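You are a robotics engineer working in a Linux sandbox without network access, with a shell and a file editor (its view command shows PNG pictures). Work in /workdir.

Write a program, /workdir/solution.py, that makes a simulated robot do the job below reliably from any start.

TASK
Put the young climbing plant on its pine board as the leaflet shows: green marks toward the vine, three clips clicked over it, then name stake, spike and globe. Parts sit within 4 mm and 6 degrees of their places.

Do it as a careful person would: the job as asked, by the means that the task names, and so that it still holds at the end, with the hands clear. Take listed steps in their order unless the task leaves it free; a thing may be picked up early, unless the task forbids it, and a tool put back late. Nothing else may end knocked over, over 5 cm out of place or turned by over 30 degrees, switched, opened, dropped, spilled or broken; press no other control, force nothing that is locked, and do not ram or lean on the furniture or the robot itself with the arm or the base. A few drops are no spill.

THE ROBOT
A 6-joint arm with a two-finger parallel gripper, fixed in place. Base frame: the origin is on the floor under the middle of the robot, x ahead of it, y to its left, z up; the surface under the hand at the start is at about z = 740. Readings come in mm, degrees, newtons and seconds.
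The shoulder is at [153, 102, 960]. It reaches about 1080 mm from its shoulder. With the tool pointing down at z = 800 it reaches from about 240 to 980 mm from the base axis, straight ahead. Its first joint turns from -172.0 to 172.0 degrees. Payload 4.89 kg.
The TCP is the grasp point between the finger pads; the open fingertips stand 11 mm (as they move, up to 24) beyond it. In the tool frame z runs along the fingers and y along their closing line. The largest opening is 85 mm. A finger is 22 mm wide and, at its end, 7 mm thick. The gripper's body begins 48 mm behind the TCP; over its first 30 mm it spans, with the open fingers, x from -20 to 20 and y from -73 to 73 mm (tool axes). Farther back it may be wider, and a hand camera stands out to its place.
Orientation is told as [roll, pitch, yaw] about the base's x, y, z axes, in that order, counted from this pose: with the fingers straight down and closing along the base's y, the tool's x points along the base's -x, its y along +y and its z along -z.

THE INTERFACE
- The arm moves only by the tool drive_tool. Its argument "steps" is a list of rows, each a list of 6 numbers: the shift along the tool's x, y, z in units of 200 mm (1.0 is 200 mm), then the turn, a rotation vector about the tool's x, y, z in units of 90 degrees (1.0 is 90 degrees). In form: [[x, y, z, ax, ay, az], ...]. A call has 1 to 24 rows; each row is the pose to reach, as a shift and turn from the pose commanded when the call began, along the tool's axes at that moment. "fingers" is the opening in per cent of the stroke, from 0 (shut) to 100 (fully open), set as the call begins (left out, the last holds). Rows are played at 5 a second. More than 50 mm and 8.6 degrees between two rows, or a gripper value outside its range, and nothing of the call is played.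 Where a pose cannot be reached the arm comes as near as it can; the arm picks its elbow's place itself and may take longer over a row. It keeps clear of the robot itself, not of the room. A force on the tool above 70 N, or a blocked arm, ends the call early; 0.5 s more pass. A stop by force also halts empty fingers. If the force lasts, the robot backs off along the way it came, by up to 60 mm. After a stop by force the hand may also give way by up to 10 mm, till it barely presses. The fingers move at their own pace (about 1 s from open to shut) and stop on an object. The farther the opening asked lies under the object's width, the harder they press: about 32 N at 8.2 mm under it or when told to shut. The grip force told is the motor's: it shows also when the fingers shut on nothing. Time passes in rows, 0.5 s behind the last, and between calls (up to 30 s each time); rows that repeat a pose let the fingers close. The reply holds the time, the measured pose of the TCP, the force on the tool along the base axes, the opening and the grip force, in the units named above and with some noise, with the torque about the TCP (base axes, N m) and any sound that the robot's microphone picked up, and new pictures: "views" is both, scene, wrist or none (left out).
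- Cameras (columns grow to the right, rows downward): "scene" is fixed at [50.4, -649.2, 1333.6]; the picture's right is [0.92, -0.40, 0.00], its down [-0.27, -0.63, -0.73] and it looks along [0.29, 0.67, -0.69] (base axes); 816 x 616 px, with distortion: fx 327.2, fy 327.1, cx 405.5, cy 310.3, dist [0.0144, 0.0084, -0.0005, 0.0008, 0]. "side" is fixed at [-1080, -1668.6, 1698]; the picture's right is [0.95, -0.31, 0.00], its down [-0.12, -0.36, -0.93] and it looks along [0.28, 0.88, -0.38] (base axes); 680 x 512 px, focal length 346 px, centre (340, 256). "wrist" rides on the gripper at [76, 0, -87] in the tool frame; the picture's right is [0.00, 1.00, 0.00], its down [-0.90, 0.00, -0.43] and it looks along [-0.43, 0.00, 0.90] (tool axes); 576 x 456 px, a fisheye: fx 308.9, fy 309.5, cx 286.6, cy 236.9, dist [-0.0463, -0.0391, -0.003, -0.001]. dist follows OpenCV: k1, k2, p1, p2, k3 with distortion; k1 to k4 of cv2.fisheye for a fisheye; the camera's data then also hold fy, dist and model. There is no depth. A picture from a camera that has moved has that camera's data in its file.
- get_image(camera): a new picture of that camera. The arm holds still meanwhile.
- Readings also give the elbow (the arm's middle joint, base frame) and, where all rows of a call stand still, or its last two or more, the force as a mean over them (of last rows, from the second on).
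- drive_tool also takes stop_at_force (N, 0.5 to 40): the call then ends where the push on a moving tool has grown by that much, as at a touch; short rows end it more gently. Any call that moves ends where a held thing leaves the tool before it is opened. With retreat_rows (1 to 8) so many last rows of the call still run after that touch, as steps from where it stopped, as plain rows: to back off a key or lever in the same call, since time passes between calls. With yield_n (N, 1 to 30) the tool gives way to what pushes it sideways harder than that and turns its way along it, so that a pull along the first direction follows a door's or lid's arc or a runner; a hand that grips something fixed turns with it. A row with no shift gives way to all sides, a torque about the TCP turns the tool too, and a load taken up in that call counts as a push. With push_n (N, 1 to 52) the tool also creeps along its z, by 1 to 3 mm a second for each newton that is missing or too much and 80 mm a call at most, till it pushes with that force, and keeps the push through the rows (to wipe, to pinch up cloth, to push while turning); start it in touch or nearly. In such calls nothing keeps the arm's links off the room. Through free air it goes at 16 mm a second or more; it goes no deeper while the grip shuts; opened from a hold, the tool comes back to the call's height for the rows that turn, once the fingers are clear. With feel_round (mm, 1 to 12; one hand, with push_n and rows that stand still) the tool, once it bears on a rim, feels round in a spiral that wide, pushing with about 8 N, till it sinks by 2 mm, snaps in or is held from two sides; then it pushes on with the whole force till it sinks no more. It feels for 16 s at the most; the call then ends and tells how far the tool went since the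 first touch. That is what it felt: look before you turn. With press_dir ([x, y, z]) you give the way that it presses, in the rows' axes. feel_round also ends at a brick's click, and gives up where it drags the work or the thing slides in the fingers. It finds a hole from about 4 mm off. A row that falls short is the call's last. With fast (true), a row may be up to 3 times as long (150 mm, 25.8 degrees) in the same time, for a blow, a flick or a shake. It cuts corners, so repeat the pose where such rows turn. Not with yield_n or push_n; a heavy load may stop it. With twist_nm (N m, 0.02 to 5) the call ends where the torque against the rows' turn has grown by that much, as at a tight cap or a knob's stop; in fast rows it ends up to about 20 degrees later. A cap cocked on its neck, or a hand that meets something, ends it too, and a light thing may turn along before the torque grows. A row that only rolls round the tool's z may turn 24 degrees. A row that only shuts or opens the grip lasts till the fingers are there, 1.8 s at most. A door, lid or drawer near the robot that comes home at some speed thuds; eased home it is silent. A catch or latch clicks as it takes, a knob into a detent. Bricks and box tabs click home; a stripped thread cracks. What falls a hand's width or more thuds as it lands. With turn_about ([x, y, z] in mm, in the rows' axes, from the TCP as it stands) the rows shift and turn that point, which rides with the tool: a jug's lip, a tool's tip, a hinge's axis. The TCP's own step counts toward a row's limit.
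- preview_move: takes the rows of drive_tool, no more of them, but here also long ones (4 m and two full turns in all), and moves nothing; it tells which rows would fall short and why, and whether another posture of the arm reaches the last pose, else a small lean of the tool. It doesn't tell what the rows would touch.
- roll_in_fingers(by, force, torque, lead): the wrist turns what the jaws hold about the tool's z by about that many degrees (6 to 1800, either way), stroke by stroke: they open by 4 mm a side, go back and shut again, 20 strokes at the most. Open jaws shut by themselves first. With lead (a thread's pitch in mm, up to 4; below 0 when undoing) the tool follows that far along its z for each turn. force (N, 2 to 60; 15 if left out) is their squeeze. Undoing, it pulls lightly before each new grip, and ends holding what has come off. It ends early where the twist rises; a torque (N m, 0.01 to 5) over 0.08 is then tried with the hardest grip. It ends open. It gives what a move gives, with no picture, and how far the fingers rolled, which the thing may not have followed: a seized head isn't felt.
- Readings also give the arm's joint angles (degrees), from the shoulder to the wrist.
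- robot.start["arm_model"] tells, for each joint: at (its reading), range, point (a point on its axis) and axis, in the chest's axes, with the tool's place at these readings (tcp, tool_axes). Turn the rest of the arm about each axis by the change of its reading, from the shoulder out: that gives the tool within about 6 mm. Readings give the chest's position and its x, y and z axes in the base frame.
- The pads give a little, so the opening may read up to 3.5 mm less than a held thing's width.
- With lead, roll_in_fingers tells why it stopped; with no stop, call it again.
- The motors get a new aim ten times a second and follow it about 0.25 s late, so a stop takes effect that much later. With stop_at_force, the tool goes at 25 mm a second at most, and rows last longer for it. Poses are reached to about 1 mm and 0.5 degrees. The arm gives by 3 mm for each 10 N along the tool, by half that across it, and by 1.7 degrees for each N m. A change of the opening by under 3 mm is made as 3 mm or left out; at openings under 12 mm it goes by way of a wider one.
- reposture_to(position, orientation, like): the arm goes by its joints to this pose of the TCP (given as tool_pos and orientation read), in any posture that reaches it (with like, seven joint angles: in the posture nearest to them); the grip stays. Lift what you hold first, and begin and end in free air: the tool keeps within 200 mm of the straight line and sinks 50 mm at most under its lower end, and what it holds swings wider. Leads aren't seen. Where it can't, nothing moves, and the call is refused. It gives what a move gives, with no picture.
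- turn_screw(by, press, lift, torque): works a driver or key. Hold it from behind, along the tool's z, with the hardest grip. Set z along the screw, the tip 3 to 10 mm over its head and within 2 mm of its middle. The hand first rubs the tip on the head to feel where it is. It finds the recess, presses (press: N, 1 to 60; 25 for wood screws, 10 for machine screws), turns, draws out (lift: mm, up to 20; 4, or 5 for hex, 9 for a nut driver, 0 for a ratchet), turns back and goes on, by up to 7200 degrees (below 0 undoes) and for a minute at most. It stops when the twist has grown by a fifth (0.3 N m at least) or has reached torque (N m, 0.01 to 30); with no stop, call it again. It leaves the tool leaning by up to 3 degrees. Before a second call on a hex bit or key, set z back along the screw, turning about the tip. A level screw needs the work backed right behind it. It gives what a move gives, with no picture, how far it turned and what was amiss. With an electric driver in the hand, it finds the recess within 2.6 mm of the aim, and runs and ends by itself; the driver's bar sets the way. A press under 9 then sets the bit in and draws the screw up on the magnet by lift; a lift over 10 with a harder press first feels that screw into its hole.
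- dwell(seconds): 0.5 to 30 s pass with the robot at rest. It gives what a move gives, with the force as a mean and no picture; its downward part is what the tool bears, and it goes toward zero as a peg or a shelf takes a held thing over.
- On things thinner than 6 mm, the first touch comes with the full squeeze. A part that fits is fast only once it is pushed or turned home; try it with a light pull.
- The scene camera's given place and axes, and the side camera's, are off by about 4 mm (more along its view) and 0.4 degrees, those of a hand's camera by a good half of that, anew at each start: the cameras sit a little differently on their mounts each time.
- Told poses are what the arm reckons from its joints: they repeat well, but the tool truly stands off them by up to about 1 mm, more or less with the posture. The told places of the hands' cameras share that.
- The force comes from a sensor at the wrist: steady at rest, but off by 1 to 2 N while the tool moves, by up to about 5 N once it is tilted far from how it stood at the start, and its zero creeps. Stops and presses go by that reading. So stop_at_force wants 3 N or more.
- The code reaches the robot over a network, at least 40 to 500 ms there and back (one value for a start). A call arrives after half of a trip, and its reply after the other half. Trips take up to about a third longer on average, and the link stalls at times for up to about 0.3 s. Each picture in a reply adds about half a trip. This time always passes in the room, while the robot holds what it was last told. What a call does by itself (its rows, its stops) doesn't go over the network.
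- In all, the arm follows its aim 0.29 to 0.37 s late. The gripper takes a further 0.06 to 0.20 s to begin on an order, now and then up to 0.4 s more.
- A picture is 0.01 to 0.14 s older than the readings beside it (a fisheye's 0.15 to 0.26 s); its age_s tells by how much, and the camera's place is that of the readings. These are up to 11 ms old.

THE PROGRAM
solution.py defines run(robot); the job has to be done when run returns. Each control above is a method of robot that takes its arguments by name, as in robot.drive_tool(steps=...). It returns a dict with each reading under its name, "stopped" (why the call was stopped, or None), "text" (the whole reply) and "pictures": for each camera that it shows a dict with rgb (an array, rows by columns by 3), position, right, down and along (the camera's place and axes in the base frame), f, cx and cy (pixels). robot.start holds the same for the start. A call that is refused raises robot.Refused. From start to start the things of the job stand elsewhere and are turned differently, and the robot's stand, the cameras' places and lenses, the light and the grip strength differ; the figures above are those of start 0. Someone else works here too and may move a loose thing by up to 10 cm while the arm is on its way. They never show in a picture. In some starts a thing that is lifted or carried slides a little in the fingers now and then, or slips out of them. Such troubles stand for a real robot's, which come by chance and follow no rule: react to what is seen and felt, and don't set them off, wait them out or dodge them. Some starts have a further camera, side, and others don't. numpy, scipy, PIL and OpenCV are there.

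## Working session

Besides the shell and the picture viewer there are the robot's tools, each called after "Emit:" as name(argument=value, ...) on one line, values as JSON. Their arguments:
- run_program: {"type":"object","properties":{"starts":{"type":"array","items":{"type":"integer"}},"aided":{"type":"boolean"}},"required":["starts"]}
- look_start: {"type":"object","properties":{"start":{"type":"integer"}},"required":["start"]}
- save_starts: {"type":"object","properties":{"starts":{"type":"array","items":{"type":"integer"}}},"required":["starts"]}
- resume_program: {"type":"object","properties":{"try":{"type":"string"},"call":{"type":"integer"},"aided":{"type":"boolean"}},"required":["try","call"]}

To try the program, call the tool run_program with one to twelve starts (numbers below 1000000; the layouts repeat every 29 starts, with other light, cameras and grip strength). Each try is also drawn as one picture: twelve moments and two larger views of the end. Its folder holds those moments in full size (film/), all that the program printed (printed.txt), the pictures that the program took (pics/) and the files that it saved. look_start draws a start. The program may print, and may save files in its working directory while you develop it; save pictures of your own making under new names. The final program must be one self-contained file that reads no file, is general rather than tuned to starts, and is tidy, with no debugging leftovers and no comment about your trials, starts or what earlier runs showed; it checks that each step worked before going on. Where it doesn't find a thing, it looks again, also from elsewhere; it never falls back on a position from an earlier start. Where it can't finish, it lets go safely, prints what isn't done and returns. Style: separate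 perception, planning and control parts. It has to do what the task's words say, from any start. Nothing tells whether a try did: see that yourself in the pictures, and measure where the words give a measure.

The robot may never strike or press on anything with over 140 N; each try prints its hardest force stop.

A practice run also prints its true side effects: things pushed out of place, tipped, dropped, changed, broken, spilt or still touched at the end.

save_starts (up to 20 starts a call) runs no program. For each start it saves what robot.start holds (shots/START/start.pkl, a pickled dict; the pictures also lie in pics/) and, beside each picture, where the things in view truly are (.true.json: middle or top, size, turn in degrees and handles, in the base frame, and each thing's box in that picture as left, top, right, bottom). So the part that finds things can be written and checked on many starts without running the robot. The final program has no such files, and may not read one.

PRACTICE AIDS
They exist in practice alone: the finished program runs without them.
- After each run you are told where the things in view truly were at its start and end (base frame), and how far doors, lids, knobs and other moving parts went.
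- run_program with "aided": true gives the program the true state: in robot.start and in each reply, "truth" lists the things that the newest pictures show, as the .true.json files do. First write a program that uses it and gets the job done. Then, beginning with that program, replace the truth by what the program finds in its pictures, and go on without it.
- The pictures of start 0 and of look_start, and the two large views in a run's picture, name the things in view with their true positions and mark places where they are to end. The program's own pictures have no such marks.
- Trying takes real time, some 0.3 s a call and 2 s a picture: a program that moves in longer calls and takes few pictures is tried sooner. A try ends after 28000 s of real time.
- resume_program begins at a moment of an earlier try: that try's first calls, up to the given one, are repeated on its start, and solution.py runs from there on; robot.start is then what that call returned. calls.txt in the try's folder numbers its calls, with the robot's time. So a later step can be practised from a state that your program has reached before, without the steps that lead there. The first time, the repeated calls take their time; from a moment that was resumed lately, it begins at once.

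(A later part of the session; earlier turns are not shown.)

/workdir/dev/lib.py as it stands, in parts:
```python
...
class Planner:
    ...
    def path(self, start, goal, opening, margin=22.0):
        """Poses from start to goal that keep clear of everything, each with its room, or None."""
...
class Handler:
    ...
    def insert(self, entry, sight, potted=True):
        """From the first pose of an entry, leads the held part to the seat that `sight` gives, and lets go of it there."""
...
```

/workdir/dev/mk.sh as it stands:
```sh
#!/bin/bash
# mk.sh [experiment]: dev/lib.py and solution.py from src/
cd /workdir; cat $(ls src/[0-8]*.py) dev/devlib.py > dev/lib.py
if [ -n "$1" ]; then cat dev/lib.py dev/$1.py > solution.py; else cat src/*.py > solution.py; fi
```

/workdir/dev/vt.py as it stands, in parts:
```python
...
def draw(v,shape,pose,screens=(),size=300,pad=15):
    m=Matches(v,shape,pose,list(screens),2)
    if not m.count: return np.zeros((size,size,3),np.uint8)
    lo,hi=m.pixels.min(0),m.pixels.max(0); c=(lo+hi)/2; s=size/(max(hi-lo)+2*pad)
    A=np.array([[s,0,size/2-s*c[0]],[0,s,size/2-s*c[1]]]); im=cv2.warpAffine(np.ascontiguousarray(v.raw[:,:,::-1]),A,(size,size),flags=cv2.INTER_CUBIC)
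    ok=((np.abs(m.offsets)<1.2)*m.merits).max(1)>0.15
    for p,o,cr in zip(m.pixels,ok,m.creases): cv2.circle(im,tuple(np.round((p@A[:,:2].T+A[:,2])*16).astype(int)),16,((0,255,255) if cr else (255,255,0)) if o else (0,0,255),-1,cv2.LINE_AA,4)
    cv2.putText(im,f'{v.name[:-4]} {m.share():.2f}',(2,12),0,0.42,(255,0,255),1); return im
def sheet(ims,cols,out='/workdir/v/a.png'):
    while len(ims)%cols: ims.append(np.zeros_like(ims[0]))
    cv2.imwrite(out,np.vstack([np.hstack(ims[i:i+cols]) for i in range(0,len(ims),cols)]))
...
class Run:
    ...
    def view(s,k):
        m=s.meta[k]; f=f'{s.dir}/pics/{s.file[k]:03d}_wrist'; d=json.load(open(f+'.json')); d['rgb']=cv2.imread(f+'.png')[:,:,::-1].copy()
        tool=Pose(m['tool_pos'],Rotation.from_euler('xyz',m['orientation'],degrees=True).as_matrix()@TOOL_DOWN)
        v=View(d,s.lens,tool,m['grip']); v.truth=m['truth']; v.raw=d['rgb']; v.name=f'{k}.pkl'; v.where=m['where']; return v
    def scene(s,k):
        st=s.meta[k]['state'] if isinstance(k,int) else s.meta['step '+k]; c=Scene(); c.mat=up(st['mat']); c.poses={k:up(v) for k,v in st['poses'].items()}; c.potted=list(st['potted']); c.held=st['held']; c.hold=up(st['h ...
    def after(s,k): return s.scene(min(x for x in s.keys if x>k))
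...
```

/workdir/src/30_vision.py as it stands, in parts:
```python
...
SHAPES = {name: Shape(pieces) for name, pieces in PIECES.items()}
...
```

```bash
cd /workdir; cat src/50_plans.py
```

```text
# ======================================================================================
# Planning: grasps, ways into the pot, and viewpoints
# ======================================================================================

CAMERA_PLACE, CAMERA_AIM = np.array([76.0, 0.0, -87.0]), unit([-0.43, 0.0, 0.903])


class Grasp:
    """The tool's pose in a part's frame, the openings that go with it, and where the approach begins.

    The fingertips end `over` beyond the point; with a `dip` they may bear on the bench to get at a thin part.
    """

    def __init__(self, point, over, axes, width, spread, shut=0.0, approach=None, give=2.5, dip=0.0):
        self.pose = Pose(point, axes).backed(Hand.tip_at(width) - over)
        self.width, self.spread, self.shut, self.give, self.dip = width, spread, shut, give, dip
        self.standoff = self.pose.backed(62) if approach is None else self.pose.shifted(approach)


def board_grasp(side, level, lean, over):
    """The board by its edges from the front or the back, or by its faces from a side."""
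    width = 12.0 if side % 180 else 29.9
    return Grasp((0, 0, level), over, tool_axes(side, lean), width, width + 20)


def vine_grasps():
    """The plant by a bare stretch of its vine, from every side on which its leaves leave room."""
    vine = spaced(VINE, 4.0)
    for (lean, over), level, side in itertools.product(((45, 6), (70, 6), (90, 6), (45, -3), (90, 1.5)), (124, 198, 256), range(0, 360, 20)):
        grasp = Grasp((36.3, 0, level), over, tool_axes(side + 180, lean), 5.6, 24)
        points = np.vstack([FOLIAGE.points, vine[np.abs(vine[:, 2] - level) > 25]])
        if min(Hand.at(grasp.spread).distance(grasp.pose.backed(by).local(points)).min() for by in (0, 20, 40, 60)) > 5:
            yield grasp


def stake_grasp(yaw, lean):
    """The stake by the edges of its plate."""
    width = 46 * math.cos(math.radians(yaw))
    return Grasp((0, 0, 77), 7, tool_axes(yaw, lean), width, 59, width - 6)


def tab_grasp(lean, roll=0.0):
    """The clip by its tab, the pads as deep as the bench and the clip's shoulders allow."""
    sine, cosine = math.sin(math.radians(abs(lean))), math.cos(math.radians(lean))
    height = max(-5.7 + 11 * sine, -3.0)
    if lean > 0:
        back = min(11 * cosine, (7 - height) * cosine / sine)
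    else:
        back = 11 * cosine + 12.7 * sine / cosine
    return Grasp((-7.8 - back, 0, height), 0, tool_axes(0, lean, roll), 12.0, 26)


def span_grasp(one, other, lean, roll, short=3.0):
    """The clip between two opposite points of its outline; leaning, the pads' lower corners reach `short` past them."""
    one, other = np.append(one, 0.0), np.append(other, 0.0)
    yaw, width = bearing(other - one) - 90, flat(other - one)
    ahead = np.sign(lean) * (11 * math.cos(math.radians(lean)) - short) * heading(yaw)
    height = max(-5.0 + 11 * math.sin(math.radians(abs(lean))), -2.5)
    return Grasp((one + other) / 2 + ahead + height * Z, 0, tool_axes(yaw, lean, roll), width, width + 12, 25, give=width - 29)


GRASPS = {
    "board": ([Grasp((0, 0, level), 9.5, tool_axes(0, 45), 29.9, 50, approach=approach)
               for level in (170, 185) for approach in (None, (-55, 0, 0))]
              + [board_grasp(side, level, lean, over) for lean, over in ((45, 6), (45, -4.5), (70, 0.5), (90, 4))
                 for level in (175, 250, 120) for side in (0, 180, 90, -90)]),
    "plant": [Grasp((22, 0, 66.5), 5.2, tool_axes(0, lean), 6.0, 24, approach=approach)
              for approach in ((-60, 0, 40), (-38, 0, 30)) for lean in (45, 38, 30)],
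    "clip": [tab_grasp(lean) for lean in (45, 38, 52, 30)],
    "stake": ([stake_grasp(yaw, lean) for yaw in (0, 10, -10) for lean in (55, 45, 65)]
              + [Grasp((2, 0, 76), 0, tool_axes(0, 68), 46, 54, 41, dip=2.5)]),
    "spike": [Grasp((0, 0, 72), over, tool_axes(0, lean), 29.4, 48, 24) for over in (7, 4) for lean in (45, 35)],
    "globe": [Grasp((0, 0, 72), 10, tool_axes(0, lean), 47.6, 66, 43) for lean in (62, 70, 52)],
}
# Grasps that only serve to move a part to a place where it can be taken properly, the surest first.
CLIP_DIAGONALS = [((x, -side * y), (21, side * 16.6)) for x, y in ((-2.5, 16.6), (-21, 6)) for side in (1, -1)]
SHIFTING_GRASPS = {
    "plant": list(vine_grasps()),
    "clip": ([span_grasp((5, -16.6), (5, 16.6), lean, roll) for lean in (0, 20, -20, 40, -40, 52, -52) for roll in (0, 180)]
             + [tab_grasp(lean, roll) for lean in (0, 20, -20, 35, 50) for roll in (0, 180)]
             + [span_grasp(*ends, lean, roll) for lean in (0, 20, -20, 40, -40, 52, -52) for ends in CLIP_DIAGONALS for roll in (0, 180)]
             + [span_grasp(*ends, lean, roll, 5.5) for lean in (52, -52) for ends in CLIP_DIAGONALS[2:] for roll in (0, 180)]),
    "spike": [Grasp((0, 0, 67), 7, tool_axes(0, lean, roll), 29.4, 48, 24) for lean in (45, 70, 20, 95, 0, 120) for roll in (0, 180)],
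    "globe": [Grasp((0, 0, 72), 10, tool_axes(0, lean, roll), 47.6, 66, 43) for lean in (62, 35, 85, 10, 110, 135) for roll in (0, 180)],
}
# How else a part may be taken to stand: round ones turned at will, a clip upside down, the stake tipped in its holder.
STANCES = {name: [Pose(R=rot_z(spin)) for spin in range(0, 360, 15)] for name in ROUND}
STANCES["clip"] = [Pose(), Pose(R=rot_x(180))]
STANCES["stake"] = [Pose((0, 0, 12), rot_x(bank)) @ Pose((0, 0, -12)) for bank in (0, -6, 6)]


def at(x, y, z, pitch=0.0):
    return Pose((x, y, z), rot_y(pitch))


def slanted(x, y, yaw):
    """A clip's pose beside its seat, from where the tip of its left arm is on the board."""
    return Pose((x - CLIP_HOME, y, 0), rot_z(yaw)) @ Pose((-21, 13.3, 0))


class Entry:
    """A part's way to its seat, as poses in the seat's frame, and the hand's way out.

    The fingers open by `slack` to let go; `nudge` is the step in which a missed opening is felt for; `home` are the
    heights over the seat that count as seated.
    """

    def __init__(self, outside, inside, slack, nudge, retreat=None, home=(-3, 3.5)):
        self.outside, self.inside, self.slack, self.retreat, self.home = outside, inside, slack, retreat, home
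        self.nudges = nudge * np.array([(0, 0, 0), (1, 0, 0), (-1, 0, 0), (0, 1, 0), (0, -1, 0), (2, 0, 0), (-2, 0, 0)])

    def way_out(self, tool, seat):
        return tool.backed(62) if self.retreat is None else tool.shifted(seat.R @ self.retreat)


ENTRIES = {
    "board": Entry([at(0, 0, 125), at(0, 0, 88)], [at(0, 0, 70), at(0, 0, -4)], 20, 1.1),
    "plant": Entry([at(-50, 0, 85), at(-2, 0, 58)], [at(-1, 0, 15), at(0, 0, -3)], 14, 2.5),
    "clip": Entry([slanted(-48, -13.3, 0), slanted(-20, -13.3, 0)],
                  [slanted(*step) for step in ((-12, -15.5, 12), (-3.2, -15.5, 12), (-3.2, -11.5, 12), (-3.2, -11.5, 6),
                                               (-3.2, -11.8, 0), (0, -13.3, 0), (6.7, -13.3, 0), (10, -13.3, 0))],
                  14, 1.1, (-45, 0, 0)),
    "stake": Entry([at(-35, 0, 62), at(0, 0, 59), at(0, 0, 40)],
                   [at(0, 0, 26), at(-1.6, 0, 12, -1.6), at(-1.6, 0, -4, -2.0)], 7, 2.0),
    "spike": Entry([at(-35, 0, 82), at(0, 0, 79), at(0, 0, 60)], [at(0, 0, 40), at(0, 0, 13)], 8.6, 3.5, home=(-3, 17)),
    "globe": Entry([at(-45, 0, 73), at(-25, 0, 46, -12), at(0, 0, 43, -12)],
                   [at(1, 0, 30, -10), at(0, 0, 24), at(0, 0, -4)], 8.4, 3.0),
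}
STOWING = Entry([at(0, 0, 70), at(0, 0, 42)], [at(0, 0, 20), at(0, 0, -8)], 12, 2.5, home=(-8, 10))
# Where a part can be stood on the mat: in its holder, or the plant also on its own foot.
STANDS = {"plant": [(31, 251, 2), (-30, 150, 2), (-30, 0, 2), (-30, -120, 2)], "spike": [(40, -190, 4)], "globe": [(40, -291, 4)]}


class Pinch:
    """The tool's pose, in a clip's frame, in which the fingers span the clip's tab and the board's back."""

    def __init__(self, offset, axes, width, standoff):
        self.pose, self.width = Pose(np.add(offset, (-21, 0, 0)), tool_axes(*axes)), width
        self.spread, self.standoff = width + 10, self.pose.backed(standoff)


PINCHES = {"clip 1": Pinch((30.2, 7.2, 6.3), (-124, 56.5, -33.5), 52.2, 80),
           "clip 2": Pinch((29.3, 7.8, 0.8), (-116, 91, 22), 53.4, 55),
           "clip 3": Pinch((30.2, 2.9, 3.2), (-127.5, 73, -26), 53.8, 80)}


def pinch_pose(name, poses):
    """The tool's pose for squeezing a clip that sits loosely in its notch."""
    seat = seat_of(name, poses)
    tab = seat.local(poses[name]((-21, 0, 0))) + (21, 0, 0)
    return seat @ Pose(np.clip(tab, (-4, -1, -2), (0, 1, 1))) @ PINCHES[name].pose


def finished(pot):
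    """The poses of all parts once the job is done."""
    poses = {"pot": pot}
    for name in PARTS[1:]:
        poses[name] = seat_of(name, poses)
    return poses


def entry_room(planner, name, seat, grasp):
    """The arm's room while it seats a part; the hand's place among the potted parts is known to be free."""
    entry = ENTRIES[kind_of(name)]
    tools = [seat @ pose @ grasp.pose for pose in entry.outside + entry.inside[-1:]]
    tools.append(entry.way_out(tools[-1], seat))
    return min(planner.room(tool, grasp.width + entry.slack, PARTS, plenty=25) for tool in tools)


def assembly_room(planner, pot):
    """The arm's least room over the whole job for a pose of the pot."""
    poses = finished(pot)
    built = planner.supposing(**{name: BLOBS[name].placed(poses[name]) for name in PARTS[:3]})
    least = math.inf
    for name in PARTS[1:]:
        least = min(least, entry_room(built, name, poses[name], GRASPS[kind_of(name)][0]))
        if name in PINCHES:
            pinch = PINCHES[name]
            least = min([least] + [built.room(poses[name] @ pose, pinch.spread, PARTS, plenty=25)
                                   for pose in (pinch.pose, pinch.standoff)])
        if least < 0:
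            break
    return least


def best_pot_yaw(planner, pot):
    """The heading of the pot that lies deepest within those at which the whole job can be reached, and its merit."""
    yaws = bearing(pot.p) + np.arange(56, 132, 3.0)
    rooms = np.clip([assembly_room(planner, Pose.upright(*pot.p, yaw)) for yaw in yaws], -10, 25)
    merit = np.convolve(np.pad(rooms, 3, constant_values=-10), np.array([1, 2, 3, 4, 3, 2, 1]) / 16, "valid")
    best = np.argmax(merit - np.abs(wrap(yaws - pot.yaw)) / 50)
    return float(yaws[best]), float(min(merit[best], rooms[best]))


def best_pot_pose(planner, pot):
    """A pose of the pot at which the whole job can be reached, shifted from the present one only where need be."""
    others = planner.supposing(BLOBS["pot"], pot=None)
    inward = heading(bearing(pot.p)) * np.sign(730 - flat(pot.p))
    best = (-math.inf, pot)
    for shift in [0 * Z] + [reach * rot_z(swing) @ inward for reach in (35, 70, 105) for swing in (0, 45, -45)]:
        way = [BLOBS["pot"].placed(pot.shifted(share * shift)).points for share in (0.5, 1)]
        on_mat = np.all(np.abs(planner.mat.local(pot.p + shift)[:2]) < np.subtract(MAT_HALF, 55))
        if not shift.any() or on_mat and min(thing.distance(np.vstack(way)).min() for thing in others.things.values()) > 6:
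            yaw, merit = best_pot_yaw(planner, pot.shifted(shift))
            best = max(best, (merit, Pose.upright(*pot.p + shift, yaw)), key=lambda option: option[0])
            if merit > 5:
                break
    return best[1]


RIM_SPREAD = 28.0
ROOMY = 6.0
LIFTS = (30.0, 45.0, 60.0, 75.0)


def rim_stroke(planner, pot, goal):
    """Tool poses that move the pot by its rim, as far toward a goal as one stroke can."""
    shift, turn = pot.gap_to(goal)
    count = max(2, math.ceil(turn / 4), math.ceil(shift / 6))
    stations = [pot.toward(goal, k / count) for k in range(count + 1)]
    best = ((1, 0), None)
    for side, first in itertools.product((90, -90), range(0, 360, 15)):
        grasp = Pose(R=rot_z(first)) @ Pose((75, 0, 136), tool_axes(side))
        stroke, least, roll = [], math.inf, None
        for k in range(count + 1):
            tool = stations[k] @ grasp
            q = planner.kin.joints(tool)
            if q is None or roll is not None and abs(q[5] - roll) > 30:
                break
            if k % 3 == 0 or k == count:
                room = min(planner.room(pose, RIM_SPREAD, ["pot"]) for pose in (tool, tool.backed(55)))
                if room < 20:
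                    break
                least = min(least, room)
            stroke, roll = stroke + [tool], q[5]
        best = max(best, ((len(stroke), least), stroke), key=lambda option: option[0])
    return best[1]


def upward_of(name, part):
    """The way in which a part comes out of what it stands in."""
    return part.R[:, 2] if name in ("stake", "plant") and part.tilt < 30 else Z


def pick_room(planner, name, part, grasp, ignore=()):
    """The room while the hand closes in on a part and lifts it; the fingertips may come close to the bench."""
    tool, others = part @ grasp.pose, planner.supposing(**{name: None})
    if tool.R[2, 2] > 0.1:
        return -math.inf
    if any(others.room(tool.backed(grasp.dip), opening, ignore, plenty=1) < 0.2 for opening in (grasp.width, grasp.spread)):
        return -math.inf
    way = [part @ grasp.standoff, tool, tool.shifted(LIFTS[0] * upward_of(name, part))]
    camera = tool(Hand.at(grasp.spread).camera.corners)[:, 2].min() - MAT_TOP
    return min(camera, others.room_along(way, grasp.spread, ["floor", *ignore], enough=1.0))


def lift_of(planner, tool, upward, opening):
    """The pose over a grasp in which the loaded hand has most room."""
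    poses = [tool.shifted(height * upward) for height in LIFTS]
    rooms = [planner.room(pose, opening, plenty=45) for pose in poses]
    return poses[int(np.argmax([room if min(rooms[:k + 1]) > min(rooms[0], 3) - 1 else -1e9 for k, room in enumerate(rooms)]))]


def pick_options(planner, name, part, grasps, ignore=(), usable=lambda grasp: True):
    """Ways to take a part, best first: its stance, the grasp, and the room that they leave."""
    options = []
    for rank, grasp in enumerate(grasps):
        if sum(room > 8 for *_, room in options) >= 4:
            break
        for stance in STANCES.get(name, [Pose()]):
            room = pick_room(planner, name, part @ stance, grasp, ignore)
            if room > 2.0 and usable(grasp):
                q = planner.kin.joints(part @ stance @ grasp.standoff)
                ease = min(np.minimum(q - planner.kin.LOW, planner.kin.HIGH - q).min(), 30)
                merit = min(room, 12) + ease / 15 - abs(q[5]) / 120 - 6 * rank / max(len(grasps), 10) - 0.4 * (stance.tilt % 180)
                options.append((merit, stance, grasp, room))
    return [option[1:] for option in sorted(options, key=lambda option: -option[0])]


def best_room(options):
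    return options[0][2] if options else -math.inf


def shifting_options(planner, name, part):
    """Ways to take a part only to move it; the plant only so that it can be stood up."""
    def usable(grasp):
        return name != "plant" or any(standing_seats(planner, name, grasp.pose.inverse(), grasp.width))

    return pick_options(planner, name, part, SHIFTING_GRASPS.get(kind_of(name), []), usable=usable)


def part_to_shift(planner, name, loose, room):
    """Which of the loose parts to move so that one of them can be taken with more than the present room, if any."""
    own = best_room(shifting_options(planner, name, loose[name]))
    if own >= ROOMY:
        return name
    grasps = GRASPS[kind_of(name)] + SHIFTING_GRASPS.get(kind_of(name), [])
    others = sorted((other for other in loose if other != name), key=lambda other: flat(loose[other].p - loose[name].p))
    for other in [other for other in others if other in CLIPS + ROUND][:3]:
        freed = best_room(pick_options(planner.supposing(**{other: None}), name, loose[name], grasps))
        if min(freed, best_room(shifting_options(planner, other, loose[other]))) > max(room, own) + 2:
            return other
    return name if own > room + 1 else None


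def once_planted(planner, pot):
    """A planner for the time when board and plant stand in the pot."""
    poses = finished(pot)
    return planner.supposing(**{name: BLOBS[name].placed(poses[name]) for name in ("board", "plant")})


def free_spots(planner, pot, name, hold):
    """Poses on the mat where a held part can be laid down and later taken properly, or else at least more easily."""
    kind, now, later = kind_of(name), planner.supposing(), once_planted(planner, pot)
    rest, needed = RESTS[kind][-1][0], SHAPES[kind].reach + 15
    spots = planner.mat(box_points((-125, -385, 0), (125, 385, 0), 32.0))
    clear = np.min([thing.distance(spots + 7 * Z) for world in (now, later) for thing in world.things.values()], axis=0)
    far = np.linalg.norm(spots - pot((-170, 0, 0)), axis=1)
    outlying = np.maximum(np.abs(planner.mat.local(spots)[:, :2]) - (70, 300), 0).sum(axis=1)
    order = np.argsort(far / 7 + outlying / 3 + np.abs(np.hypot(*spots.T[:2]) - 620) / 12 - np.minimum(clear, needed + 40))
    for grasp, wanted in ((GRASPS[kind][0], 14), (GRASPS[kind][0], 8), (SHIFTING_GRASPS[kind][0], 8)):
        for index in order[clear[order] > needed]:
            for turn in (0, 30, -30, 60, -60, 90, -90, 135, -135, 180):
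                spot = Pose.upright(*spots[index], bearing(spots[index]) + turn) @ rest
                tool = spot @ hold.inverse()
                way = (tool, tool.shifted(50 * Z), tool.backed(55))
                if (all(now.room(pose, 56, ["floor"], plenty=wanted) >= wanted for pose in way)
                        and pick_room(later, name, spot, grasp) > wanted):
                    yield spot
                    break


def standing_seats(planner, name, hold, opening):
    """Poses in which a held part can be stood up, and be taken properly from there."""
    empty = planner.supposing(**{name: None})
    for place in planner.mat(STANDS.get(name, np.zeros((0, 3)))):
        others = [thing for other, thing in empty.things.items() if other in PARTS or flat(thing.centre - place) > 10]
        for turn in sorted(range(-165, 181, 15), key=abs):
            seat = Pose.upright(*place, bearing(place) + turn)
            tools = [seat @ pose @ hold.inverse() for pose in STOWING.outside + [Pose()]]
            way = tools + [tools[-1].backed(62)]
            if (all(empty.room(tool, opening + STOWING.slack, plenty=3) > 2 for tool in way)
                    and min(BLOBS[name].placed(seat).least(thing.distance, 10) for thing in others) > 8
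                    and empty.room_along(way, opening + STOWING.slack, enough=2) > 2
                    and pick_room(empty, name, seat, GRASPS[name][0]) > 4):
                yield seat


def withdrawal(planner, tool, opening):
    """The end of a move that swings the fingers down and back, out from under whatever may lean on the hand."""
    along, wrist = tool.R[:, 2], tool.backed(200).p
    axes = rot_vec(Pose(R=tool.R @ TOOL_DOWN).tilt * heading(bearing(along) + 90)) @ tool.R
    hanging = Pose((*wrist[:2], max(wrist[2] - 200, MAT_TOP + 50)), axes)
    start = min(planner.room(tool, opening) - 2, 6)
    for back, swing in itertools.product((170, 120, 70, 20), (0, 30, -30, 60, -60)):
        goal = hanging.shifted(-back * heading(bearing(along) + swing))
        if planner.room_along([tool, goal, goal], opening, enough=start) >= start:
            return goal
    return None


def viewpoints(planner, target, distance, yaw, lean, opening):
    """Free tool poses from which the camera faces a point, the nearest to the wished one first."""
    changes = itertools.product((1.0, 1.2, 1.45, 1.8), (0, 20, -20, 45, -45), (0, 12, 24, 36, 50, -15))
    for scale, swing, tilt in sorted(changes, key=lambda c: 70 * (c[0] - 1) + 0.5 * abs(c[1]) + abs(c[2])):
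        axes = tool_axes(yaw + swing, lean + tilt)
        pose = Pose(target - axes @ (scale * distance * CAMERA_AIM + CAMERA_PLACE), axes)
        if planner.room(pose, opening, plenty=21) > 20:
            yield pose
```

```bash
cd /workdir; dev/mk.sh; cat > v/t1.py <<'E'
import sys; sys.path.insert(0,'/workdir/dev')
from vt import *
R=Run('040_start4'); ims=[]
for k in (116,118,122):
    v=R.view(k); h0=R.scene(116).hold; h1=R.after(116).hold
    for h in (h0,h1):
        ims.append(draw(v,SHAPES['clip'],v.tool@h,size=400,pad=40))
sheet(ims,2)
E
python3 v/t1.py; cat src/30_vision.py
```

```text
# ======================================================================================
# Perception: pictures, colours and the fitting of shapes
# ======================================================================================

def ramp(value, zero, one):
    return np.clip((value - zero) / (one - zero), 0, 1)


# How well a shade fits a material, from its logarithmic brightness, warmth and greenness beside the grey mat's.
MATERIALS = {
    "green": lambda light, warm, green: ramp(green, 0.05, 0.17),
    "blue": lambda light, warm, green: ramp(warm, -0.07, -0.2),
    "clay": lambda light, warm, green: ramp(0.35 * warm - green, 0.0, 0.3),
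    "red": lambda light, warm, green: ramp(0.1 * warm - green, 0.0, 0.13),
    "plastic": lambda light, warm, green: ramp(green - 0.3 * np.maximum(warm, 0), 0.04, 0.14),
    "grey": lambda light, warm, green: ramp(np.hypot(warm, 2 * green), 0.22, 0.08),
    "wood": lambda light, warm, green: ramp(warm, 0.12, 0.3) * ramp(green, 0.2, 0.1),
    "pale": lambda light, warm, green: ramp(light, -0.15, 0.3) * ramp(warm, 0.3, 0.1) * ramp(green, 0.15, 0.05),
    "dark": lambda light, warm, green: ramp(light, -0.35, -0.7) * ramp(warm, 0.5, 0.25) * ramp(green, 0.15, 0.05),
    "hole": lambda light, warm, green: ramp(light, -0.8, -1.5),
    "soil": lambda light, warm, green: np.maximum(ramp(light, -0.25, -0.65), ramp(warm, 0.3, 0.5)),
}
SEE_THROUGH = ("hole", "soil")


def camera_pose(picture):
    left, _, right = np.linalg.svd(np.column_stack([picture[axis] for axis in ("right", "down", "along")]))
    return Pose(picture["position"], left @ right)


class Lens:
    """What the hand camera has learnt about itself: where it sits on the tool, and its colour cast."""

    def __init__(self, mount):
        self.mount = mount
        self.cast = np.zeros(3, np.float32)

    def centre_on_pads(self, views):
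        """Shifts the mount so that the open finger pads are seen where they are."""
        errors = []
        for view in map(copy.copy, views):
            view.screens = []
            pads = fit_shape(SHAPES["open pads"], [view], view.tool, (4, 4, 4, 0.01, 0.01, 0.01), slack=4.0)
            if pads.share > 0.5:
                errors.append(view.tool.local(pads.pose.p))
        if errors:
            self.mount = self.mount.shifted(-np.median(errors, axis=0))


class View:
    """A picture of the hand camera, and where it was taken."""

    FIELD = 56.0

    def __init__(self, picture, lens, tool, opening):
        self.lens, self.tool = lens, Pose(tool.p, camera_pose(picture).R @ lens.mount.R.T)
        self.screens = [(Hand.at(opening).shape, self.tool)]
        self.focal = np.array([picture["f"], picture["fy"]])
        self.centre = np.array([picture["cx"], picture["cy"]])
        self.dist = np.r_[np.array(picture["dist"])[::-1], 1.0]
        self.rgb = cv2.GaussianBlur(np.array(picture["rgb"], np.float32), (0, 0), 0.6)
        height, width = self.rgb.shape[:2]
        self.level = float(np.median(np.log(self.rgb[height // 10:height * 6 // 10:3, width // 6:-width // 6:3].mean(axis=2) + 14)))
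        self._open = None

    @property
    def pose(self):
        return self.tool @ self.lens.mount

    def pixels(self, local):
        """Where points, given in the camera's frame, appear in the picture."""
        off = np.hypot(local[..., 0], local[..., 1]) + 1e-9
        angle = np.minimum(np.arctan2(off, local[..., 2]), 1.15)
        return local[..., :2] * (angle * np.polyval(self.dist, angle * angle) / off)[..., None] * self.focal + self.centre

    def project(self, points):
        return self.pixels(self.pose.local(points))

    def covers(self, pixels, border=4.0):
        angle = math.radians(self.FIELD)
        radius = self.focal[0] * angle * np.polyval(self.dist, angle * angle)
        size = np.array(self.rgb.shape[1::-1]) - 1
        return (np.all((pixels > border) & (pixels < size - border), axis=-1)
                & (np.linalg.norm(pixels - self.centre, axis=-1) < radius - border))

    @property
    def open_area(self):
        """A mask of the pixels that show the room, and not the hand or what it holds."""
        if self._open is None:
            rows, columns = np.indices(self.rgb.shape[:2])
            mask = self.covers(np.dstack([columns, rows])).astype(np.uint8)
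            for shape, place in self.screens:
                for corners in shape.corners:
                    cv2.fillConvexPoly(mask, cv2.convexHull(self.project(place(corners)).astype(np.int32)), 0)
            self._open = cv2.erode(mask, np.ones((7, 7), np.uint8)).astype(np.float32)
        return self._open

    def free_depth(self, things, blinding):
        """For each pixel, how far one sees before a known thing is in the way; 0 where that is of a blinding material."""
        depth = np.full(self.rgb.shape[:2], 9000, np.float32)
        pieces = [(self.pose.local(place(corners)), material in blinding)
                  for shape, place in things for corners, material in zip(shape.corners, shape.materials)]
        for local, blind in sorted(pieces, key=lambda piece: -np.linalg.norm(piece[0], axis=1).max()):
            outline = cv2.convexHull(self.pixels(local).astype(np.int32))
            cv2.fillConvexPoly(depth, outline, 0.0 if blind else np.linalg.norm(local, axis=1).mean())
        return cv2.erode(depth, np.ones((3, 3))) * self.open_area

    @staticmethod
    def read(image, pixels):
        pixels = pixels.astype(np.float32)
        return cv2.remap(image, pixels[..., 0], pixels[..., 1], cv2.INTER_LINEAR)

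    def shade(self, rgb):
        red, green, blue = np.moveaxis(np.log(rgb + 14) - self.lens.cast, -1, 0)
        return (red + green + blue) / 3 - self.level, red - blue, green - (red + blue) / 2

    def edges(self, pixels, normals, materials, creases, reach):
        """For each expected edge point: offsets along its normal at which the picture has an edge, and their merit."""
        steps = np.arange(-reach - 2, reach + 2.1, 0.5)
        line = pixels[:, None] + steps[:, None] * normals[:, None]
        side = normals[:, None, ::-1] * (1, -1)
        profile = sum(self.read(self.rgb, line + k * side) for k in (-1, 0, 1)) / 3
        slope = np.linalg.norm(profile[:, 2:] - profile[:, :-2], axis=2)
        before, here, after = slope[:, 2:-4], slope[:, 3:-3], slope[:, 4:-2]
        offsets = steps[4:-4] + 0.25 * np.clip((after - before) / np.maximum(2 * here - before - after, 1e-6), -1, 1)
        contrast = here / (profile[:, 4:-4].mean(axis=2) + 40)
        merit = ((here >= before) & (here > after)) * ramp(contrast, 0.02, 0.1)
        shades = self.shade(profile)
        for material in set(materials):
            rows = materials == material
            likeness = MATERIALS[material](*(shade[rows] for shade in shades))
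            inside, outside = likeness[:, :-8], likeness[:, 8:]
            if material == "pale":
                fitting = 0.5 * ramp(shades[2][rows, :-8], 0.15, 0.05) * (1 + ramp(inside - outside, -0.1, 0.1))
            else:
                fitting = np.sqrt(inside) * (0.15 + 0.85 * ramp(inside - outside, -0.05, 0.3))
            merit[rows] *= np.where(creases[rows, None], 0.5 * np.sqrt(inside * outside), fitting)
        best = np.argsort(-merit, axis=1)[:, :6]
        return np.take_along_axis(offsets, best, 1), np.take_along_axis(merit, best, 1)


class Shape:
    """Convex pieces of known materials, whose edges can be looked for in pictures."""

    def __init__(self, pieces):
        planes, edges, self.first = [], [], []
        for index, (_, corners) in enumerate(pieces):
            hull = ConvexHull(corners)
            self.first.append(sum(map(len, planes)))
            planes.append(hull.equations[np.unique(hull.equations.round(4), axis=0, return_index=True)[1]])
            for face, others in enumerate(hull.neighbors):
                for k, other in enumerate(others):
                    normals = hull.equations[[face, other], :3]
                    if other > face and normals[0] @ normals[1] < 0.9999:
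                        edges.append(np.r_[corners[np.delete(hull.simplices[face], k)].ravel(), normals.ravel(), index])
        edges = np.array(edges)
        self.planes = np.vstack(planes)
        self.ends, self.normals = edges[:, :6].reshape(-1, 2, 3), edges[:, 6:12].reshape(-1, 2, 3)
        self.owner = edges[:, 12].astype(int)
        self.materials = np.array([material for material, _ in pieces])
        self.solid = ~np.isin(self.materials, SEE_THROUGH)
        self.corners = [corners for _, corners in pieces]
        corners = np.vstack(self.corners)
        self.centre = (corners.min(axis=0) + corners.max(axis=0)) / 2
        self.reach = np.linalg.norm(corners - self.centre, axis=1).max()

    def lead(self, eye, points):
        """For each point and piece: how far before the point its line of sight enters the piece, or -inf."""
        far = np.linalg.norm(points - eye, axis=1, keepdims=True)
        rate = (((points - eye) / far) @ self.planes[:, :3].T).astype(np.float32) + np.float32(1e-9)
        meet = -(self.planes[:, :3] @ eye + self.planes[:, 3]).astype(np.float32) / rate
        enter = np.maximum.reduceat(np.where(rate < 0, meet, 0), self.first, axis=1)
        leave = np.minimum.reduceat(np.where(rate > 0, meet, np.inf), self.first, axis=1)
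        return np.where(enter < leave, far - enter, -np.inf)

    def hides(self, eye, points, slack=1.5):
        hidden = np.zeros(len(points), bool)
        rays = unit(points - eye)
        passing = np.linalg.norm(np.cross(rays, self.centre - eye), axis=1) < self.reach
        if passing.any():
            hidden[passing] = (self.lead(eye, points[passing])[:, self.solid] > slack).any(axis=1)
        return hidden

    def outline(self, eye, step):
        """Points on the edges seen from the eye, their outward directions, materials, and which are mere creases."""
        facing = np.einsum("ijk,ik->ij", self.normals, unit(eye - self.ends.mean(axis=1)))
        rim = facing[:, 0] * facing[:, 1] < 0
        sharp = np.sum(self.normals[:, 0] * self.normals[:, 1], axis=1) < 0.5
        crease = (facing.min(axis=1) > 0.25) & sharp & np.isin(self.materials[self.owner], ("green", "clay"))
        chosen = np.flatnonzero((rim | crease) & np.isin(self.materials[self.owner], list(MATERIALS)))
        lengths = np.linalg.norm(self.ends[chosen, 1] - self.ends[chosen, 0], axis=1)
        stations = np.cumsum(lengths)
        marks = np.arange(step / 2, stations[-1], step)
        index = np.searchsorted(stations, marks)
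        share = np.clip((stations[index] - marks) / lengths[index], 0.1, 0.9)[:, None]
        edge = chosen[index]
        run = self.ends[edge, 1] - self.ends[edge, 0]
        points = self.ends[edge, 0] + share * run
        across = np.cross(unit(run), unit(points - eye))
        sidelong = np.linalg.norm(across, axis=1) > 0.3
        outward = unit(across) * np.sign(np.sum(across * self.normals[edge].sum(axis=1), axis=1) + 1e-9)[:, None]
        materials, crease = self.materials[self.owner[edge]], crease[edge]
        lead = self.lead(eye, points + 0.35 * outward)
        alike = (lead > -np.inf) & (self.materials == materials[:, None])
        shown = np.where(crease, ~(lead[:, self.solid] > 1.5).any(axis=1), ~(alike | (lead > 2.0) & self.solid).any(axis=1))
        for face in (0, 1):
            beside = points[crease] + 0.3 * self.normals[edge[crease], face] - 0.3 * self.normals[edge[crease], 1 - face]
            shown[crease] &= ~self.hides(eye, beside, 0.0)
        shown &= sidelong
        return points[shown], outward[shown], materials[shown], crease[shown]


SHAPES = {name: Shape(pieces) for name, pieces in PIECES.items()}


class Sighting:
    """A fitted pose, the share of its expected edges that were found, and how many were in view."""

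    def __init__(self, pose, shares, counts):
        self.pose, self.shares, self.counts = pose, np.array(shares), np.array(counts)
        self.count = int(self.counts.sum())
        self.share = float(self.shares @ self.counts / max(self.count, 1))


class Matches:
    """The edges of a shape that one view should show, and the edges that it does show near them."""

    def __init__(self, view, shape, pose, screens, reach):
        eye = view.pose.p
        scale = np.linalg.norm(eye - pose(shape.centre)) / view.focal[0]
        points, outward, materials, creases = shape.outline(pose.local(eye), max(2.5 * scale, shape.reach / 45))
        world, outward = pose(points), outward @ pose.R.T
        pixels = view.project(world)
        shown = view.covers(pixels)
        for screen, place in view.screens + screens:
            for side in (-1.2, 1.2):
                shown[shown] = ~screen.hides(place.local(eye), place.local(world[shown] + side * scale * outward[shown]), 3.0)
        self.view, self.points, self.pixels = view, points[shown], pixels[shown]
        self.count = len(self.points)
        if self.count:
            along = np.cross(unit(world - eye), outward)[shown]
            tangents = unit(view.project(world[shown] + 0.1 * along) - self.pixels)[:, ::-1] * (1, -1)
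            sense = np.sum(tangents * (view.project(world[shown] + 0.1 * outward[shown]) - self.pixels), axis=1)
            self.normals = tangents * np.sign(sense)[:, None]
            self.materials, self.creases = materials[shown], creases[shown]
            self.offsets, self.merits = view.edges(self.pixels, self.normals, self.materials, self.creases, reach)

    def shifts(self, pose):
        """How far the edge points move along their normals with the shape placed so."""
        return np.sum((self.view.project(pose(self.points)) - self.pixels) * self.normals, axis=1)

    def pull(self, shifts, spread):
        """The gap from each edge point to the edges near it, and the trust in that gap."""
        gaps = self.offsets - shifts[:, None]
        weights = self.merits * np.exp(-0.5 * (gaps / spread) ** 2)
        total = weights.sum(axis=1)
        return np.sum(weights * gaps, axis=1) / (total + 1e-9), total / (total + 0.25)

    def share(self):
        found = ((np.abs(self.offsets) < 1.2) * ramp(self.merits, 0.05, 0.3)).max(axis=1)
        return float(np.average(found, weights=np.where(self.creases, 0.2, 1.0)))


def fit_shape(shape, views, guess, freedom, screens=(), slack=4.0, frame=None):
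    """Moves a shape from its guessed pose till its edges lie on those in the views.

    `freedom` tells how far it may stray along and about the axes of `frame`, `slack` how far off its edges may be.
    """
    frame = frame or guess
    held = frame.inverse() @ guess
    prior, state = np.array(freedom, float), np.zeros(6)

    def spread_in(view, size):
        return float(np.clip(size * view.focal[0] / np.linalg.norm(view.pose.p - guess(shape.centre)), 0.7, 14.0))

    for size in [slack * 0.45 ** k for k in range(6) if slack * 0.45 ** k > 0.6] + [min(slack, 0.35), 0.0]:
        pose = frame.nudged(state) @ held
        matches = [Matches(view, shape, pose, list(screens), math.ceil(2.2 * spread_in(view, size))) for view in views]
        seen = [match for match in matches if match.count]
        if not seen or not size:
            break
        nudged = [frame.nudged(state + 0.05 * axis) @ held for axis in np.eye(6)]
        rates = [np.column_stack([match.shifts(other) for other in nudged]) / 0.05 for match in seen]
        step = np.zeros(6)
        for narrowing in np.geomspace(1.0, 0.5, 8):
            normal, right = np.diag(prior ** -2.0), -(state + step) / prior ** 2
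            for match, rate in zip(seen, rates):
                spread = spread_in(match.view, size * narrowing)
                gaps, trust = match.pull(rate @ step, spread)
                weights = trust * min(1.0, 80 / match.count) / (0.5 * spread + 0.2) ** 2
                normal, right = normal + (rate.T * weights) @ rate, right + (rate.T * weights) @ gaps
            step += np.linalg.solve(normal, right)
        state += step
    return Sighting(pose, [match.share() if match.count else 0.0 for match in matches], [match.count for match in matches])
```

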